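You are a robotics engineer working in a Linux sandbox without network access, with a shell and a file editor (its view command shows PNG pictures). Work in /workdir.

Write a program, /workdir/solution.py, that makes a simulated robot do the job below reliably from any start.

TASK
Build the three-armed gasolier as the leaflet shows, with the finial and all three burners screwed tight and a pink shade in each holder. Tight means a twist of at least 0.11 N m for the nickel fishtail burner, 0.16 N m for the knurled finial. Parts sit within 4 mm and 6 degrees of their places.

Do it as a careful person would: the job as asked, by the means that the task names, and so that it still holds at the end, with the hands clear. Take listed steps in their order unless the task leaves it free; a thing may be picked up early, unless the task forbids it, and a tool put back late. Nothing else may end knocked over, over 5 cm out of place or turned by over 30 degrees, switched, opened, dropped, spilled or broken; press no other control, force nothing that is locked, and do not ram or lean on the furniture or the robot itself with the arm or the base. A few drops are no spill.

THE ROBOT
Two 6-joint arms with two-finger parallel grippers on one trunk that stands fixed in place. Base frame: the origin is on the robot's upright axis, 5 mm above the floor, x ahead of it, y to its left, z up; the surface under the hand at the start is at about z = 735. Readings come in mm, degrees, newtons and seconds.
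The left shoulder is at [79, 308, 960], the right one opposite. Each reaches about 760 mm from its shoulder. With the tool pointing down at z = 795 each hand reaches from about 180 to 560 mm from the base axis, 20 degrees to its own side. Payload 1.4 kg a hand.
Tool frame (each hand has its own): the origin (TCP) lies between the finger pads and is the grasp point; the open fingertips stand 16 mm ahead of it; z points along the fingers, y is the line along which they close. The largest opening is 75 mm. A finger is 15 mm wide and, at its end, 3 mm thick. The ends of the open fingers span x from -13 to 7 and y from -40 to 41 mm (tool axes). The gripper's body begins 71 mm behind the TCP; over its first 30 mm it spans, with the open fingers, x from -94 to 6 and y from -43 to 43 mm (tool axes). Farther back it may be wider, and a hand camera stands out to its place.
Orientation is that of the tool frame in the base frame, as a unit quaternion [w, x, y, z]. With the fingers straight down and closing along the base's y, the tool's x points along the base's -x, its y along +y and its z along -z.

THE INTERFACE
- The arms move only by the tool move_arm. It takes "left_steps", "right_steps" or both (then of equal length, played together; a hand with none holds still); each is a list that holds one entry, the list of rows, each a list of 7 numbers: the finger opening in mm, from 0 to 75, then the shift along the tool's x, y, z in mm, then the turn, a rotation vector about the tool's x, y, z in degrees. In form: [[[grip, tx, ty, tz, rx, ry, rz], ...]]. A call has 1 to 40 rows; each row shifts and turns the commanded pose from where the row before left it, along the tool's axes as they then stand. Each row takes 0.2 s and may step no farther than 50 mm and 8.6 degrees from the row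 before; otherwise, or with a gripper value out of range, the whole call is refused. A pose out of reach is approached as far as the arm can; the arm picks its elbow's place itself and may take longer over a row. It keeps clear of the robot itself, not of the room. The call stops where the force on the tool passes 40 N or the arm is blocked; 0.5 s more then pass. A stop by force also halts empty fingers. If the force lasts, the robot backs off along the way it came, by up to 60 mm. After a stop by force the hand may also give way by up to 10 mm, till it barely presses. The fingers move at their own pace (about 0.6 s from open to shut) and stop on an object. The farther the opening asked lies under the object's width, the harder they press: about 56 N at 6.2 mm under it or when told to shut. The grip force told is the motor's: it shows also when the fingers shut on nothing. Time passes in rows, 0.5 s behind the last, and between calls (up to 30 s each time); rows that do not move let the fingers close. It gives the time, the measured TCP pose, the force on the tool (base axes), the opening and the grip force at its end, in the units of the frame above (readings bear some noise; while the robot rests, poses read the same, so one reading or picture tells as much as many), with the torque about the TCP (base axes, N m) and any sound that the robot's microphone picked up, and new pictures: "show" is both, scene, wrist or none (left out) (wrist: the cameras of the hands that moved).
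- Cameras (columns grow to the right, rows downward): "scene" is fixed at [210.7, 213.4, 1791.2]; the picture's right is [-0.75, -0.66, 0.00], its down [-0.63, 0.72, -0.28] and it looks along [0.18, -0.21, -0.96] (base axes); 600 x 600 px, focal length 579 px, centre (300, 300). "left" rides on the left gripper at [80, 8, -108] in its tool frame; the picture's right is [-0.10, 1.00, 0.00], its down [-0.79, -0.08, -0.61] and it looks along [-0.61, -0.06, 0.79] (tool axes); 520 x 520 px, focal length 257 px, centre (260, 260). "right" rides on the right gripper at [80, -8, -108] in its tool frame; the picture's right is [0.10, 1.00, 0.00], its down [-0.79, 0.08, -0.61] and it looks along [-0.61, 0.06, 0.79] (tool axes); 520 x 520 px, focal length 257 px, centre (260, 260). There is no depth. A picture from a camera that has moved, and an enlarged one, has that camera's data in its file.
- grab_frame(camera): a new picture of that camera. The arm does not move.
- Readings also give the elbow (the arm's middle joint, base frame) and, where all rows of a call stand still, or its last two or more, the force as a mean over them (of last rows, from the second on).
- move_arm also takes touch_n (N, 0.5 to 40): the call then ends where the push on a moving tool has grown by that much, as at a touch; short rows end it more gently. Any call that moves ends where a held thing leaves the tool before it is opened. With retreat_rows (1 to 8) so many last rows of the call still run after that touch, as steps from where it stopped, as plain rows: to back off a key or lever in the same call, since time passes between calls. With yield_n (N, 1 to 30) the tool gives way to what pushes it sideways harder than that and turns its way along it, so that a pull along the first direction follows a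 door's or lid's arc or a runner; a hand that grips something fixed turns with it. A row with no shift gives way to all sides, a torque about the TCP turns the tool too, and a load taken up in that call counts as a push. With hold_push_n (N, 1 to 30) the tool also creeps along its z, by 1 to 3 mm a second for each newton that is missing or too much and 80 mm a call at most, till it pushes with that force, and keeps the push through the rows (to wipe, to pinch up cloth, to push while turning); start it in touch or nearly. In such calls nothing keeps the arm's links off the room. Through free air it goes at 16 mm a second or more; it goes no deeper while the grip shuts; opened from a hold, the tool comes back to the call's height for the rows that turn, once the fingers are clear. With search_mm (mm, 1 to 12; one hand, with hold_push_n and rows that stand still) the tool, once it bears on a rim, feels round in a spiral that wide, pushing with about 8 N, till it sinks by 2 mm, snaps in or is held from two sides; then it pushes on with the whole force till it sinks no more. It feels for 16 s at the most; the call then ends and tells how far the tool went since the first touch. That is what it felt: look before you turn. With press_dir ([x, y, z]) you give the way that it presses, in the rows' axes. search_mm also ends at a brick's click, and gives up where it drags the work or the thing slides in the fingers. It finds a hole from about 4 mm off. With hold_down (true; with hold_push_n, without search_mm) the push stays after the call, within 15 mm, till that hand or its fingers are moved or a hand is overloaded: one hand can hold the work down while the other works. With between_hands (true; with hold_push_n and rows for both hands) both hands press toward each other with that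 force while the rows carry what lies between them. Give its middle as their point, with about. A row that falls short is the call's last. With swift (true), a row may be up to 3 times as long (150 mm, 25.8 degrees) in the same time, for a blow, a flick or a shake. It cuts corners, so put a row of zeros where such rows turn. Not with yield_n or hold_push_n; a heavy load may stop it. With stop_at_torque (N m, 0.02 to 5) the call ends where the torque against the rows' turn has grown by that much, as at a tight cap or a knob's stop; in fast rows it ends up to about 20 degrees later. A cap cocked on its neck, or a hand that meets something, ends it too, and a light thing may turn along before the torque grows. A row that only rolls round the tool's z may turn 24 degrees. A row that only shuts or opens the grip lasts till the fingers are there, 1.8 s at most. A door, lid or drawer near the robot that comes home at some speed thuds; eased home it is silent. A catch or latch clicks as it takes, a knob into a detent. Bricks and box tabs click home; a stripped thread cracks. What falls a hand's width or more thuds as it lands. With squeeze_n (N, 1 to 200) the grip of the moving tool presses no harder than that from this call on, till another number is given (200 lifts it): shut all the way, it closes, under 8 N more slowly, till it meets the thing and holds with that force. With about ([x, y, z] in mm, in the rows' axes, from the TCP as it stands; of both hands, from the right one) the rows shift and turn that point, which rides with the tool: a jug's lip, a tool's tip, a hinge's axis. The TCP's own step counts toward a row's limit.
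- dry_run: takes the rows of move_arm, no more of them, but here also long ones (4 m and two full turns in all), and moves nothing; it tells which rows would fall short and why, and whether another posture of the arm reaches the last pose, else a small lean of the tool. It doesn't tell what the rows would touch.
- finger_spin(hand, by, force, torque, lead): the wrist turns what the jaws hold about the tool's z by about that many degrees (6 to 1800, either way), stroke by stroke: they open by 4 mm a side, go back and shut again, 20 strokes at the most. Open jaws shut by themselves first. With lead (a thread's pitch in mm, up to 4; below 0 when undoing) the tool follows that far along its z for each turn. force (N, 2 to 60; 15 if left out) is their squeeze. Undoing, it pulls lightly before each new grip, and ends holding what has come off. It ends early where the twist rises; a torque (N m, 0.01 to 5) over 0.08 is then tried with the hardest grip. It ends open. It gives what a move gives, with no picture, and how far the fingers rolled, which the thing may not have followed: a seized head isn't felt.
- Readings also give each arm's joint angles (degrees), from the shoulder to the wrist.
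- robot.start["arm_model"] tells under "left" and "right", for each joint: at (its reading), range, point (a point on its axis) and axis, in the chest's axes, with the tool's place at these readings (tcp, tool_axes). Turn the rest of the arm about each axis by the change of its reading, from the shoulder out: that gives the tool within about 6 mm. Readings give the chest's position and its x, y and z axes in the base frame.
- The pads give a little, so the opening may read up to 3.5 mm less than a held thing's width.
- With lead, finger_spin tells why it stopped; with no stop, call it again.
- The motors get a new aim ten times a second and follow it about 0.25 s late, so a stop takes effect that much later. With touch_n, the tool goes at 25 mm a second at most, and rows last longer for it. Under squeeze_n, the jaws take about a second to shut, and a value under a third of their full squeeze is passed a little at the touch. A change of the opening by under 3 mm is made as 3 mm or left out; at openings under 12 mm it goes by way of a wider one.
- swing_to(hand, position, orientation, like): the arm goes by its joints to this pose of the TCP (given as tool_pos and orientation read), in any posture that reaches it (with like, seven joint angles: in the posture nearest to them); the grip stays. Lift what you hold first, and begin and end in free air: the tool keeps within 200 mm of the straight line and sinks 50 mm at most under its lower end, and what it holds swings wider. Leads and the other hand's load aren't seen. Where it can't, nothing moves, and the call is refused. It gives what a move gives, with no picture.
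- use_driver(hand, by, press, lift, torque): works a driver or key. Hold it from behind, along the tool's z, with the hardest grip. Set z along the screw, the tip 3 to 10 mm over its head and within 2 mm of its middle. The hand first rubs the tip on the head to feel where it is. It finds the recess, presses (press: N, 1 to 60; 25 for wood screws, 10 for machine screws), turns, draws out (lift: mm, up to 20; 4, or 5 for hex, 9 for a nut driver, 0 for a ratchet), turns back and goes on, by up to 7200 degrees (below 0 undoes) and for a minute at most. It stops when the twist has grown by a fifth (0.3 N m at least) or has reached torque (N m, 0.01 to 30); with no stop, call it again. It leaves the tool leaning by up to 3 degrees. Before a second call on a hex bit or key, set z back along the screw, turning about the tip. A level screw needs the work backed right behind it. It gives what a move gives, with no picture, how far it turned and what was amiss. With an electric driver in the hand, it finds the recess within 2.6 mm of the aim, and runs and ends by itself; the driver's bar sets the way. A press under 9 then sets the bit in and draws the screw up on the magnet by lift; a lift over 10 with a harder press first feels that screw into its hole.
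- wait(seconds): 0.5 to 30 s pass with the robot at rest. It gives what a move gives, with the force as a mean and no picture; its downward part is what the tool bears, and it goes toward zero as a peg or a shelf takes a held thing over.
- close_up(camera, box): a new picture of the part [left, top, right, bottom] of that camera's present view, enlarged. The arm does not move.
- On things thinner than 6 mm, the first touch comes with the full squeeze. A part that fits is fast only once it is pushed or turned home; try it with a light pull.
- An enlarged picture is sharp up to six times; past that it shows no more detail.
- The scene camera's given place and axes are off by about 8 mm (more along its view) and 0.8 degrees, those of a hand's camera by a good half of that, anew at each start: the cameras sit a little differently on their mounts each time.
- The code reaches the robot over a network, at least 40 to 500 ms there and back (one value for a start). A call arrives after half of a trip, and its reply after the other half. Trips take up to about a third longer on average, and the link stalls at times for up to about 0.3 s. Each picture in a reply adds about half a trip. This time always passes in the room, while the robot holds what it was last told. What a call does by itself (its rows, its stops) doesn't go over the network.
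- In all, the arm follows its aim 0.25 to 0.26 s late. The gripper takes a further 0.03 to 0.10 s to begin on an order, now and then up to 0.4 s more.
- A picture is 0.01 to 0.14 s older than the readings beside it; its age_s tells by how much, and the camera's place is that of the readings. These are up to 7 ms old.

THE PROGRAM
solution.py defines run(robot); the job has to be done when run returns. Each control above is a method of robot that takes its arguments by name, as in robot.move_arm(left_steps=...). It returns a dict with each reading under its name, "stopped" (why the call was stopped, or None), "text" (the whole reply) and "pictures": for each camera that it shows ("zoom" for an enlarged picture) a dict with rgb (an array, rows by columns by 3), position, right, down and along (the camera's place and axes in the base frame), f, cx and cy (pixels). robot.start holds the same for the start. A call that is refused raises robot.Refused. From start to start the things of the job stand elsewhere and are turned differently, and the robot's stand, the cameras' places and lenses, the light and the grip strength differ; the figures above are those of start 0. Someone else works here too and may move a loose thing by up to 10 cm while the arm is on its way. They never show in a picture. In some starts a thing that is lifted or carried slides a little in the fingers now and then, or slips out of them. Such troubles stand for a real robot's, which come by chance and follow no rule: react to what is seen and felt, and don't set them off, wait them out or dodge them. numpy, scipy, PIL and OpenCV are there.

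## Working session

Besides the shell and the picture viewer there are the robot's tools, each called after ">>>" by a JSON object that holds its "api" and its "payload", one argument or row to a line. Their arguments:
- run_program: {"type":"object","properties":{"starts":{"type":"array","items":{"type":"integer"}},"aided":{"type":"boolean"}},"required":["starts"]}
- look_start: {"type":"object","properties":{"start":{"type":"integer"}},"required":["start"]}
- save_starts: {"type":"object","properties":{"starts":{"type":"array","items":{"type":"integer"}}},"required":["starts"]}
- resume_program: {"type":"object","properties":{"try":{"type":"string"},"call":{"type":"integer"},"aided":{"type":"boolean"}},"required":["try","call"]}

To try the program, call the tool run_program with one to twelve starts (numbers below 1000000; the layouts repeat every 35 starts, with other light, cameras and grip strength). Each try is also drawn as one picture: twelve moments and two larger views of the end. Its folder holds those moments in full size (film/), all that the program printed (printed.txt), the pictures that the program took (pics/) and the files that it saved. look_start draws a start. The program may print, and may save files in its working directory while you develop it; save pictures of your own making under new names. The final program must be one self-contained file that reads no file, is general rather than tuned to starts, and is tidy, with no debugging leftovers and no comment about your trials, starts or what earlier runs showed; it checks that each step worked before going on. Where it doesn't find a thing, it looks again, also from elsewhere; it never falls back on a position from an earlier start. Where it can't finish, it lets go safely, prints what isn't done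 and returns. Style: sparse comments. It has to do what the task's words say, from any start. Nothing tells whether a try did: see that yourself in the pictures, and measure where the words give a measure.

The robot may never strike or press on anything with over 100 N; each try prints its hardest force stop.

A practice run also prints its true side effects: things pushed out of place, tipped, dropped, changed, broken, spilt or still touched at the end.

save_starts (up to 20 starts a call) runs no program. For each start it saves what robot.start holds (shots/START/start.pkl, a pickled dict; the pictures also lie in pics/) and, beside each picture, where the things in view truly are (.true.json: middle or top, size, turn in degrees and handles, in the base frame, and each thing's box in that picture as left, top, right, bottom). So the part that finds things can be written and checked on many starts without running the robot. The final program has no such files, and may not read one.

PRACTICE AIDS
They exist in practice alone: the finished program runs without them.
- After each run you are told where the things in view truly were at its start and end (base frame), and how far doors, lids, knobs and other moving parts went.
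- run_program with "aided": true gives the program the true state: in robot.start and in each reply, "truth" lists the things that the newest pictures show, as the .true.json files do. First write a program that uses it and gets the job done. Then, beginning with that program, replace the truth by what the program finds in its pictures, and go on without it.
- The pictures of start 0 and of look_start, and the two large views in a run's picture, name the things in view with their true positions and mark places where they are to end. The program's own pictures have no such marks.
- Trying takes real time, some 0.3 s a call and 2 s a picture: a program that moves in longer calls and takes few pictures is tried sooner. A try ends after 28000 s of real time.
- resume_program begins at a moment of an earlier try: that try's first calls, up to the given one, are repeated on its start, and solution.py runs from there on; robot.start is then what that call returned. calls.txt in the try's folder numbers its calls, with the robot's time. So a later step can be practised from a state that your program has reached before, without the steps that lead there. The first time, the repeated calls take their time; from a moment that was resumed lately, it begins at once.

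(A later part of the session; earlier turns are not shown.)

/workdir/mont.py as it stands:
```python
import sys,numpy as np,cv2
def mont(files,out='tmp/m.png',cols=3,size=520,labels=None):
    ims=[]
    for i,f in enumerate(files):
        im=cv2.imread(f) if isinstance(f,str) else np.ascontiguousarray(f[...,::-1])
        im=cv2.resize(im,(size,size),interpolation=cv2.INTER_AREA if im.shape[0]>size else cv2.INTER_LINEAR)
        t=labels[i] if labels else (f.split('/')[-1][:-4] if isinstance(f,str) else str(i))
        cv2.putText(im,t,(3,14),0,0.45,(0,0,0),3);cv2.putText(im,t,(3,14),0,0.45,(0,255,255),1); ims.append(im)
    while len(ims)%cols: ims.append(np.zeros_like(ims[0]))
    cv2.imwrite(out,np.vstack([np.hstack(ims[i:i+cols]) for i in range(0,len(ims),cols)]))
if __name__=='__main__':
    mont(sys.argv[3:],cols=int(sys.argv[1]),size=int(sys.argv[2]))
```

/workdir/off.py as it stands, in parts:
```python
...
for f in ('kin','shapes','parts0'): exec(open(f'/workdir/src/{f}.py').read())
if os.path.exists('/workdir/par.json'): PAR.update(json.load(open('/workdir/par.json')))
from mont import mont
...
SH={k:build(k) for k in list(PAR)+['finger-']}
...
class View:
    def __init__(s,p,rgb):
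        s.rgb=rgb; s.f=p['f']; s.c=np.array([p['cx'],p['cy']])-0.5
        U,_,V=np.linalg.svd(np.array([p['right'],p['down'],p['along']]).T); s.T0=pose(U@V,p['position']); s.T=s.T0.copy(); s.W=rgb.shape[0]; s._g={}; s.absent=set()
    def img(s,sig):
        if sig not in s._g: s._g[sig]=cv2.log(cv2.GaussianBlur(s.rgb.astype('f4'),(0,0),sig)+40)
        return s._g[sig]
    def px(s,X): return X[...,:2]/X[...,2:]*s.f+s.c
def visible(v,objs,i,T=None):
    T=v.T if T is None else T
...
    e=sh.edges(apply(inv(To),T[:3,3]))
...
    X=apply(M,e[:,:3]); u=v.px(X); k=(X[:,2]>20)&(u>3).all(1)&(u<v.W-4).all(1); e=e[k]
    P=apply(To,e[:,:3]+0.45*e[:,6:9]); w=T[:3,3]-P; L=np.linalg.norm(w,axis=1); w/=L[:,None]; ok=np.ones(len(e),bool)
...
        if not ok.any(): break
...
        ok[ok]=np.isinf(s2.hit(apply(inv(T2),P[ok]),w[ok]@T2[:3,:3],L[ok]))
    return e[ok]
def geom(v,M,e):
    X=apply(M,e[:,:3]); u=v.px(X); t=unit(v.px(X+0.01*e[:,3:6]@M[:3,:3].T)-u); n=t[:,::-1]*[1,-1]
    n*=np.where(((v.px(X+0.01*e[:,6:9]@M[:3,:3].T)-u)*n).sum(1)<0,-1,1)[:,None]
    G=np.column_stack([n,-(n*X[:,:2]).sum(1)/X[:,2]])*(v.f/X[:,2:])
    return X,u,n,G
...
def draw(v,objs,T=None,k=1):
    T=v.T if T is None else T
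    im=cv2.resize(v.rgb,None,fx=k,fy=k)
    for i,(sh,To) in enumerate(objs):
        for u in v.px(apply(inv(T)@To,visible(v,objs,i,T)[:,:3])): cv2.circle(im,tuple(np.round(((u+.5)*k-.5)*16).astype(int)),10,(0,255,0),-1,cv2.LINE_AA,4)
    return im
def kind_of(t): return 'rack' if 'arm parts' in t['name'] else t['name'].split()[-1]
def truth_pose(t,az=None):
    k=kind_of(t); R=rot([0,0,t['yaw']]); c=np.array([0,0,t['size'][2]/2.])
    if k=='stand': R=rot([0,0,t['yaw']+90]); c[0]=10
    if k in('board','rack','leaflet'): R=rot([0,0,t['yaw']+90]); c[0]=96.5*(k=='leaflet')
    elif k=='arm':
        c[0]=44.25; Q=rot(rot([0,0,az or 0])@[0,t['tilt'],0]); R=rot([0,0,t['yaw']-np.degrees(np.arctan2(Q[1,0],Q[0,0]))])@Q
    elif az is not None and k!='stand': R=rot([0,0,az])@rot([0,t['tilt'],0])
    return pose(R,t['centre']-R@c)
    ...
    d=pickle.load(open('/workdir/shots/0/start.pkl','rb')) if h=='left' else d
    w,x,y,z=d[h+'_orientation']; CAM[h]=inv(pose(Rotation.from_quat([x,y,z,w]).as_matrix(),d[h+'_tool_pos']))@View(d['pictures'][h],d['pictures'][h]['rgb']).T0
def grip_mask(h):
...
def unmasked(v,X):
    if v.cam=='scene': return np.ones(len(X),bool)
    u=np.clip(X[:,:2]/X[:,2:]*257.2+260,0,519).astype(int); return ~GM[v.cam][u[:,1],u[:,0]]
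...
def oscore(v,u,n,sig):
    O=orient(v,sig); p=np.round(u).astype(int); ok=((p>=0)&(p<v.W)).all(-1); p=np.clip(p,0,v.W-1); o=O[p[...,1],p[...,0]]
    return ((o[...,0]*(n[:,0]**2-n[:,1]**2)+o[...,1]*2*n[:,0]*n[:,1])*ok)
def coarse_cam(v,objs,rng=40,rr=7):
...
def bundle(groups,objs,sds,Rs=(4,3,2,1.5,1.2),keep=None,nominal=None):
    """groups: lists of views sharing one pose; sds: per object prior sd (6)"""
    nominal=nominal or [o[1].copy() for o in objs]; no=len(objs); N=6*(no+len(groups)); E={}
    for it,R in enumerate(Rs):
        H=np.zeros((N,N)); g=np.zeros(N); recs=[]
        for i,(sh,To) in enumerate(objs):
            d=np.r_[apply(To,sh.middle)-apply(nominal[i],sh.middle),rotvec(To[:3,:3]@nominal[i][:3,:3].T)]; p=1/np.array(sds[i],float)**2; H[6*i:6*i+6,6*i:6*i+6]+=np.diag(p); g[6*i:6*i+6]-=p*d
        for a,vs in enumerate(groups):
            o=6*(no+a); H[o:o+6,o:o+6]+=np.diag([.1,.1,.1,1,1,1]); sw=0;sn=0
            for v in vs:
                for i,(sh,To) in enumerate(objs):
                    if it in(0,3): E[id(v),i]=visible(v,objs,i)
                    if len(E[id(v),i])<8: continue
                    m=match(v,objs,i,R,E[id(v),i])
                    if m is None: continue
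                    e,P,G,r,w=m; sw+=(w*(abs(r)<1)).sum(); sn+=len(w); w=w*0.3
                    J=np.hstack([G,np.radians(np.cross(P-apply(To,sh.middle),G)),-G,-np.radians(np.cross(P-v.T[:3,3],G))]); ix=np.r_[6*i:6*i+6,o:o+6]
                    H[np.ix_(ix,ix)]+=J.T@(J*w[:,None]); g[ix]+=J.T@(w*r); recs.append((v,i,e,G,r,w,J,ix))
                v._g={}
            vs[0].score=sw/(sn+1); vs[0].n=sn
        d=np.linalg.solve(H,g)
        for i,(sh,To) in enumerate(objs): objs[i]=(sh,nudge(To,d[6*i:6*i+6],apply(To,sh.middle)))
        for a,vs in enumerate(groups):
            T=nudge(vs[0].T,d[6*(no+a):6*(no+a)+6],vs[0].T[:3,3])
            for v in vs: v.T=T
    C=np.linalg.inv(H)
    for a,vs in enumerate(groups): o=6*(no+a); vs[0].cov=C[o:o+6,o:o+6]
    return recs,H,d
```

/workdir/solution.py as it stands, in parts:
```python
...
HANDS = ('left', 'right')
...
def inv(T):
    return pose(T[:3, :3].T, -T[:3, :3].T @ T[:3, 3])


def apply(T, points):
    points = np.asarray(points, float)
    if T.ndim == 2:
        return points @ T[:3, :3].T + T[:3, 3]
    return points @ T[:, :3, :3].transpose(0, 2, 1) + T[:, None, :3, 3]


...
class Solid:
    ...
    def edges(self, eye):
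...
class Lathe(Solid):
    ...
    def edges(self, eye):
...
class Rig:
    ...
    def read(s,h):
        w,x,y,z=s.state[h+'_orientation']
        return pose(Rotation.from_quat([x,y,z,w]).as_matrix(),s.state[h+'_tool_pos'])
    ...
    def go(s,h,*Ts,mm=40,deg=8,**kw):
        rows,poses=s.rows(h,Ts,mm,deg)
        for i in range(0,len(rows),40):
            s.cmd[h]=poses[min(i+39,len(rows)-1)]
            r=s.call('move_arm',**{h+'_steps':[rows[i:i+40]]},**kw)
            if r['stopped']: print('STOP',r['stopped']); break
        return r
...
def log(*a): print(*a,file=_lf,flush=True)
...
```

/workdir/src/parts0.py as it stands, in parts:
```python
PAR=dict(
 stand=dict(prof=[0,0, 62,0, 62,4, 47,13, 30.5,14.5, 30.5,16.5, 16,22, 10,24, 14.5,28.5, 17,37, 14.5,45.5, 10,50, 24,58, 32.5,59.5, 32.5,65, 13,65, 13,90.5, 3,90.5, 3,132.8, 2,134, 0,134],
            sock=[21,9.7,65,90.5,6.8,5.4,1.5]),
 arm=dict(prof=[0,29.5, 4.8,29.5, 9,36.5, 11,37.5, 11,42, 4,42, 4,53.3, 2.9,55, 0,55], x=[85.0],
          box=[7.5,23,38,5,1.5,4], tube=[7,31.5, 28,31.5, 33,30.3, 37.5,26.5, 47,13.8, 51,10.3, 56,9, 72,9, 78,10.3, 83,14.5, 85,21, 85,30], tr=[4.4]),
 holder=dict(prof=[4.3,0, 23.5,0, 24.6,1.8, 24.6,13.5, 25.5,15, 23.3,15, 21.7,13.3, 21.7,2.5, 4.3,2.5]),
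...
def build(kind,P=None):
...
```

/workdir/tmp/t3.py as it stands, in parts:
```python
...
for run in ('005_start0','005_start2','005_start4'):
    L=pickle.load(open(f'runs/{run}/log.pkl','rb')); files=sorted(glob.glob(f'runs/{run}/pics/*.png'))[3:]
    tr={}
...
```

```bash
cd /workdir
cat > fitrun.py <<'EOF'
exec(open('/workdir/off.py').read())
def load_run(run):
    L=pickle.load(open(f'{run}/log.pkl','rb')); items=[]
    for e in L:
        for t in e['truth']:
            if kind_of(t) not in SH or not t['name'].startswith(('gasolier','scroll','pierced','pink','bronze','nickel','knurled')): continue
            m=[i for i in items if i['t']['name']==t['name'] and np.linalg.norm(np.subtract(i['t']['centre'],t['centre']))<1.8]
            if m: m[0]['last']=e['n']
            else: items.append(dict(t=t,first=e['n'],last=e['n'],a=0,b=1e9))
    for name,cnt in (('arm',3),('holder',3),('shade',3),('burner',3),('cover',1),('finial',1),('stand',1)):
        c=sorted([i for i in items if kind_of(i['t'])==name],key=lambda i:i['first'])
        if len(c)>cnt:
            for j in c:
                old=[i for i in c if i['last']<j['first'] and i['b']>1e8 and np.linalg.norm(np.subtract(i['t']['centre'],j['t']['centre']))<115]
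                if old:
                    o=min(old,key=lambda i:np.linalg.norm(np.subtract(i['t']['centre'],j['t']['centre']))); o['b']=j['first']-1; j['a']=j['first']; e=L[j['first']]
                    print('  moved',name,o['t']['centre'],j['t']['centre'],'calls',o['last'],j['first'],'t',e['clock'],'hands',[np.round(np.subtract(x[h+'_tool_pos'],o['t']['centre'])) for x in (L[o['last']],e) for h in HANDS])
    groups=[]; scene={}; lastmove=0
    for e in L:
        if e['call']=='move_arm': lastmove=e['n']
        if 'file' in e:
            v=View(list(e['pictures'].values())[0],cv2.imread(f"{run}/{e['file']}")[...,::-1].copy()); v.cam=e['cam']; v.e=e; v.key=('scene',0) if v.cam=='scene' else (v.cam,lastmove)
            v.absent={k for k,i in enumerate(items) if not i['a']<=e['n']<=i['b']}
            if v.key not in scene: scene[v.key]=[]; groups.append(scene[v.key])
            scene[v.key].append(v)
    return L,items,groups
def sd_of(t):
    k=kind_of(t); a=.05 if t['tilt']==0 else .5
    return [.3,.3,.3,a,a,.3 if k in('stand','board','rack','leaflet','arm') or t['tilt']==0 else 8] if t['tilt']<8 else [.3,.3,.3,4,4,8]
def restore(run):
    L,items,groups=load_run(run); F=pickle.load(open(f'{run}/fit.pkl','rb'))
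    for g in groups:
        for v in g: v.T=F['cams'][v.key][0]; v.score=F['cams'][v.key][1]
    return items,groups,[(SH[k],T) for k,T in F['objs']],F['nominal']
def store(run,groups,objs,nominal):
    pickle.dump(dict(objs=[(s.kind,T) for s,T in objs],nominal=nominal,cams={g[0].key:(g[0].T,g[0].score,g[0].cov,g[0].T0,g[0].e) for g in groups}),open(f'{run}/fit.pkl','wb'))
def fitrun(run):
    L,items,groups=load_run(run); objs=[(SH[kind_of(i['t'])],truth_pose(i['t'])) for i in items]
    easy=[k for k,i in enumerate(items) if (i['t']['tilt']==0 or i['t']['tilt']==3) and i['a']==0 and i['b']>1e8]
    o=[objs[k] for k in easy]; ab={id(v):v.absent for g in groups for v in g}
    for g in groups:
        g[0].sc=coarse_cam(g[0],o,15 if g[0].cam=='scene' else 40); g[0]._g={}
        for v in g: v.T=g[0].T; v.absent=set()
    bundle([g[:1] for g in groups],o,[[.1]*3+[.03]*3]*len(o),(4,3,2,1.5))
    for g in groups:
        for v in g: v.T=g[0].T; v.absent=ab[id(v)]
    hard=[k for k in range(len(items)) if k not in easy and items[k]['t']['tilt']>0]; AZ=np.arange(0,360,8); S={k:np.zeros(len(AZ)) for k in hard}
    for g in groups:
        v=g[0]
        if v.score<.25: continue
        for k in hard:
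            c=apply(inv(v.T),items[k]['t']['centre'])
            if k in v.absent or not 0<c[2]<400 or abs(c[:2]/c[2]).max()>1 or not unmasked(v,c[None])[0]: continue
            for a,az in enumerate(AZ):
                T=truth_pose(items[k]['t'],az); e=objs[k][0].edges(apply(inv(T),v.T[:3,3])); e=e[e[:,9]>0]; X,u,n,G=geom(v,inv(v.T)@T,e); S[k][a]+=oscore(v,u,n,1.2).mean()
        v._g={}
    for k in hard: objs[k]=(objs[k][0],truth_pose(items[k]['t'],AZ[S[k].argmax()]))
    nominal=[T.copy() for s,T in objs]
    bundle(groups,objs,[sd_of(i['t']) for i in items],(6,4,3,2,1.5,1.2),nominal=nominal)
    sc=np.array([g[0].score for g in groups]); print(run,len(objs),'scores',np.sort(sc)[:6],np.median(sc),'az',[round(S[k].max(),1) for k in hard],flush=True)
    store(run,groups,objs,nominal)
if __name__=='__main__':
    for r in sys.argv[1:]: fitrun(r)
EOF
python3 - <<'EOF'
s=open('/workdir/off.py').read()
s=s.replace("s.W=rgb.shape[0]; s._g={}","s.W=rgb.shape[0]; s._g={}; s.absent=set()")
s=s.replace("    sh,To=objs[i]; e=sh.edges(apply(inv(To),T[:3,3])); M=inv(T)@To\n","""    sh,To=objs[i]; M=inv(T)@To; c=apply(M,sh.middle)
    if i in v.absent or c[2]<-sh.radius or (c[2]>2*sh.radius and abs(v.px(c)-v.W/2).max()>v.W/2+2*sh.radius*v.f/c[2]): return np.zeros((0,10))
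    e=sh.edges(apply(inv(To),T[:3,3]))
    if sh.radius<150: e=e[::max(1,int(round(1.5*c[2]/v.f)))]
""")
s=s.replace("    for s2,T2 in objs:\n        if not ok.any(): break\n","    for j,(s2,T2) in enumerate(objs):\n        if not ok.any(): break\n        if j in v.absent or (np.linalg.norm(np.cross(apply(T2,s2.middle)-T[:3,3],w[::7]),axis=1)>s2.radius+3).all(): continue\n")
s=s.replace("recs.append((v,i,e,G,r,w,J,ix))\n","recs.append((v,i,e,G,r,w,J,ix))\n                v._g={}\n")
s=s.replace("np.log(cv2.GaussianBlur(s.rgb.astype('f4'),(0,0),sig)+40)","cv2.log(cv2.GaussianBlur(s.rgb.astype('f4'),(0,0),sig)+40)")
open('/workdir/off.py','w').write(s)
EOF
export OPENBLAS_NUM_THREADS=1; time (python3 fitrun.py runs/008_start35 runs/008_start38 & python3 fitrun.py runs/008_start40 runs/008_start45; wait)
python3 - <<'EOF'
import pickle,glob
s={}
for f in glob.glob('/workdir/runs/008*/log.pkl'):
    for e in pickle.load(open(f,'rb')):
        for t in e['truth']: s[t['name']]=t['size']
print(s)
EOF
```

```text
runs/008_start40 18 scores [0.18 0.18 0.23 0.24 0.24 0.25] 0.32408907984262997 az [np.float64(1.5), np.float64(2.3), np.float64(3.8), np.float64(3.3), np.float64(4.8), np.float64(3.9)]
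  moved burner [292.0, 117.0, 740.0] [330.0, 60.0, 741.0] calls 162 163 t 183.9 hands [array([299.,  73., 102.]), array([ -27., -467.,  186.]), array([ 4., 47., 74.]), array([ -27., -467.,  186.])]
runs/008_start35 19 scores [0.07 0.11 0.25 0.25 0.27 0.27] 0.35222177657251386 az [np.float64(4.0), np.float64(4.0), np.float64(4.4), np.float64(4.0), np.float64(1.6)]
runs/008_start45 18 scores [0.19 0.2  0.25 0.26 0.27 0.28] 0.3595815497166763 az [np.float64(3.8), np.float64(4.7), np.float64(2.2), np.float64(3.2), np.float64(4.1), np.float64(5.7)]
runs/008_start38 18 scores [0.06 0.11 0.15 0.18 0.22 0.23] 0.3240305420604364 az [np.float64(8.4), np.float64(7.6), np.float64(5.9), np.float64(3.5), np.float64(2.2)]
{'gasolier stand': [124.0, 144.0, 134.0], 'scroll arm': [103.0, 22.0, 55.0], 'pierced glass holder': [51.0, 51.0, 15.0], 'pink tulip shade': [58.0, 58.0, 68.0], 'bronze hub cover': [58.0, 58.0, 14.0], 'nickel fishtail burner': [19.0, 19.0, 37.0], 'knurled finial': [24.0, 24.0, 34.0], 'gasolier glass parts board': [270.0, 290.0, 9.0], 'gasolier arm parts board': [270.0, 290.0, 27.0], 'gasolier leaflet': [420.0, 193.0, 265.0], 'lantern plinth': [144.0, 144.0, 137.0], 'table lamp foot': [160.0, 132.0, 102.0]}
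real	1m6.289s
user	2m2.280s
sys	0m3.136s
```

```bash
cd /workdir; cat > fitpar.py <<'EOF'
import sys; argv=sys.argv[1:]
exec(open('/workdir/fitrun.py').read().split("if __name__")[0])
import copy
from scipy.spatial import cKDTree
kinds=['stand','arm','holder','cover','burner','finial','shade','board','rack','leaflet']
def raw(sh,eye): return np.vstack([s.edges(eye) for s in sh.solids+sh.hollows])
FlatField0=FlatField
for rep in range(int(argv[0])):
    idx={};var={};n=0
    FlatField=lambda *a:None
    for k in kinds:
        idx[k]=[];var[k]=[]
        for key,vals in PAR[k].items():
            for j,x in enumerate(vals):
                if x==0: continue
                for eps in (.002,):
                    P=copy.deepcopy(PAR[k]); P[key][j]+=eps; var[k].append(build(k,P))
                idx[k].append((key,j,n)); n+=1
    FlatField=FlatField0
    HH=np.zeros((n,n)); gg=np.zeros(n); st={k:[0,0,0] for k in kinds}
    for run in argv[1:]:
        items,groups,objs,nominal=restore(run); good=[g for g in groups if g[0].score>.2]
        recs,H,d=bundle(groups,objs,[sd_of(i['t']) for i in items],(4,3,2.5) if rep==0 and int(argv[0])>2 else (3,2,1.6),nominal=nominal); store(run,groups,objs,nominal)
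        B=np.zeros((len(H),n)); A=np.zeros((n,n)); b=np.zeros(n)
        for v,i,e,G,r,w,J,ix in recs:
            sh,To=objs[i]; k=sh.kind; scale=np.median(np.linalg.norm(G,axis=1))
            if scale<(2.2 if sh.radius<150 else 1.0) or v.score<.2: continue
            eye=apply(inv(To),v.T[:3,3]); e0=raw(sh,eye); dd,m=cKDTree(e0[:,:3]).query(e[:,:3]); e0=e0[m]; Gl=G@To[:3,:3]; Jp=[]
            for s2 in var[k]:
                e2=raw(s2,eye); D=e2[np.minimum(m,len(e2)-1),:3]-e0[:,:3]
                if abs(D).max()>.02: D=e2[cKDTree(e2[:,:3]).query(e0[:,:3])[1],:3]-e0[:,:3]; D[abs(D).max(1)>.02]=0
                Jp.append((D*Gl).sum(1)/.002)
            Jp=np.array(Jp).T; ip=[x[2] for x in idx[k]]; r=r-J@d[ix]
            A[np.ix_(ip,ip)]+=Jp.T@(Jp*w[:,None]); b[ip]+=Jp.T@(w*r); B[np.ix_(ix,ip)]+=J.T@(Jp*w[:,None])
            st[k][0]+=(w*(abs(r)<1)).sum()/.3; st[k][1]+=len(w)
        HH+=A-B.T@np.linalg.solve(H,B); gg+=b
        del groups,recs,good
    C=np.linalg.inv(HH+np.eye(n)*10); x=np.clip(1.3*C@gg,-.6,.6)
    for k in kinds:
        for key,j,m in idx[k]: PAR[k][key][j]=round(PAR[k][key][j]+x[m],3)
        SH[k]=build(k); SH[k].kind=k
    print(rep,{k:round(float(s[0]/(s[1]+1)),3) for k,s in st.items()},flush=True)
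    json.dump(PAR,open('/workdir/par.json','w'))
for k in kinds: print(k,{a:' '.join(f'{x:.2f}'.rstrip('0').rstrip('.') for x in b) for a,b in PAR[k].items()})
EOF
cat > showfit.py <<'EOF'
import sys; argv=sys.argv[1:]
exec(open('/workdir/fitrun.py').read().split("if __name__")[0])
want=argv[0].split(','); n=int(argv[1]); best={k:[] for k in want}
for run in argv[2:]:
    items,groups,objs,nominal=restore(run)
    for g in groups:
        for v in g[1:2]:
            for i,(sh,To) in enumerate(objs):
                if sh.kind in want and v.score>.2:
                    c=apply(inv(v.T)@To,sh.middle); u=v.px(c); r=sh.radius*v.f/c[2]*.9
                    if c[2]>0 and abs(u-v.W/2).max()<v.W/2-r*.6 and unmasked(v,c[None])[0] and v.f/c[2]>2:
                        k=480/(2*r); w=View(dict(f=v.f*k,cx=0,cy=0,right=[1,0,0],down=[0,1,0],along=[0,0,1],position=[0,0,0]),cv2.warpAffine(v.rgb,np.array([[k,0,-k*(u[0]-r)],[0,k,-k*(u[1]-r)]]),(480,480),flags=cv2.INTER_CUBIC)); w.c=(v.c-u+r)*k; w.T=v.T; w.absent=v.absent
                        best[sh.kind].append((v.f/c[2],w,objs))
ims=[]
for k in want: ims+=[draw(w,o) for s,w,o in sorted(best[k],key=lambda x:-x[0])[:n]]
mont(ims,cols=4,size=480)
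EOF
time python3 fitpar.py 3 runs/008_start{35,40,45}; python3 showfit.py stand,arm,finial,burner,holder,cover 2 runs/008_start{35,40,45}
```

```text
  moved burner [292.0, 117.0, 740.0] [330.0, 60.0, 741.0] calls 162 163 t 183.9 hands [array([299.,  73., 102.]), array([ -27., -467.,  186.]), array([ 4., 47., 74.]), array([ -27., -467.,  186.])]
0 {'stand': 0.298, 'arm': 0.347, 'holder': 0.353, 'cover': 0.452, 'burner': 0.348, 'finial': 0.317, 'shade': 0.386, 'board': 0.507, 'rack': 0.299, 'leaflet': 0.357}
  moved burner [292.0, 117.0, 740.0] [330.0, 60.0, 741.0] calls 162 163 t 183.9 hands [array([299.,  73., 102.]), array([ -27., -467.,  186.]), array([ 4., 47., 74.]), array([ -27., -467.,  186.])]
1 {'stand': 0.424, 'arm': 0.431, 'holder': 0.53, 'cover': 0.484, 'burner': 0.406, 'finial': 0.314, 'shade': 0.439, 'board': 0.521, 'rack': 0.309, 'leaflet': 0.398}
  moved burner [292.0, 117.0, 740.0] [330.0, 60.0, 741.0] calls 162 163 t 183.9 hands [array([299.,  73., 102.]), array([ -27., -467.,  186.]), array([ 4., 47., 74.]), array([ -27., -467.,  186.])]
2 {'stand': 0.516, 'arm': 0.46, 'holder': 0.532, 'cover': 0.524, 'burner': 0.432, 'finial': 0.354, 'shade': 0.464, 'board': 0.533, 'rack': 0.352, 'leaflet': 0.413}
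stand {'prof': '0 0 62.48 0 62.09 4.2 48.21 13.65 29.98 14.52 30.19 17.28 16 22 10.51 24.12 14.59 29.25 16.84 37.14 14.82 45.34 9.78 50.5 24 58 31.77 60.44 31.96 66.43 12.4 64.82 12.74 90.73 2.76 90.79 2.68 132.68 1.93 133.65 0 134', 'sock': '20.01 9.51 65.23 90.64 6.3 5.27 1.48'}
arm {'prof': '0 29.5 5.07 29.91 9.08 36.05 10.68 37.91 11.03 42.11 3.89 42.67 3.84 53.07 2.95 55.14 0 55', 'x': '84.7', 'box': '7.26 23.66 38.4 4.96 0.43 4.67', 'tube': '7 31.19 27.99 31.5 32.94 29.97 37.25 26.41 46.44 12.89 50.48 9.22 55.72 7.82 72.23 8.01 78.31 9.39 83.68 14.47 85.02 20.52 84.86 30.01', 'tr': '4.32'}
holder {'prof': '4.73 0 23.74 0 24.37 2.56 25.3 13.67 25.6 15.07 22.86 15.17 21.59 13.04 21.66 3.17 4.22 3.1'}
cover {'prof': '3.3 0 29 0 29.07 7.95 20 11 10 13.3 3.11 14.26'}
burner {'prof': '0 10 3.84 10.1 4.49 0 8.55 0 8.83 0.1 9.16 12.74 9.88 15.71 9.65 26.43 4.52 28.99 3.97 34.83 2.53 37.03 0 37'}
finial {'prof': '0 10 3 10 2.94 0 8.97 0 12.01 2.99 12.19 12.59 5.86 16.03 5.19 18.45 7.8 21.96 5.69 27.56 1.44 34.07 0 34'}
shade {'prof': '18.7 0 20.13 0 21.03 0.83 21.15 14.12 25.25 20.63 28.34 32.47 28.52 42.63 25.9 53.76 26.24 62.56 29.07 68.21 26.51 68.32 23.94 61.95 23.54 54.06 25.5 43 25.5 31 22.5 20.5 18.54 13.69'}
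board {'box': '145.11 134.96 8.9 4.93'}
rack {'box': '144.53 134.75 9.08 4.76', 'sock': '-21.8 69.53 50.76 12.13 27.1 8.3 5.29 1.47'}
leaflet {'box': '210.03 185.05 266.06 193 150'}
  moved burner [292.0, 117.0, 740.0] [330.0, 60.0, 741.0] calls 162 163 t 183.9 hands [array([299.,  73., 102.]), array([ -27., -467.,  186.]), array([ 4., 47., 74.]), array([ -27., -467.,  186.])]
real	1m23.726s
user	1m37.458s
sys	0m0.703s
```

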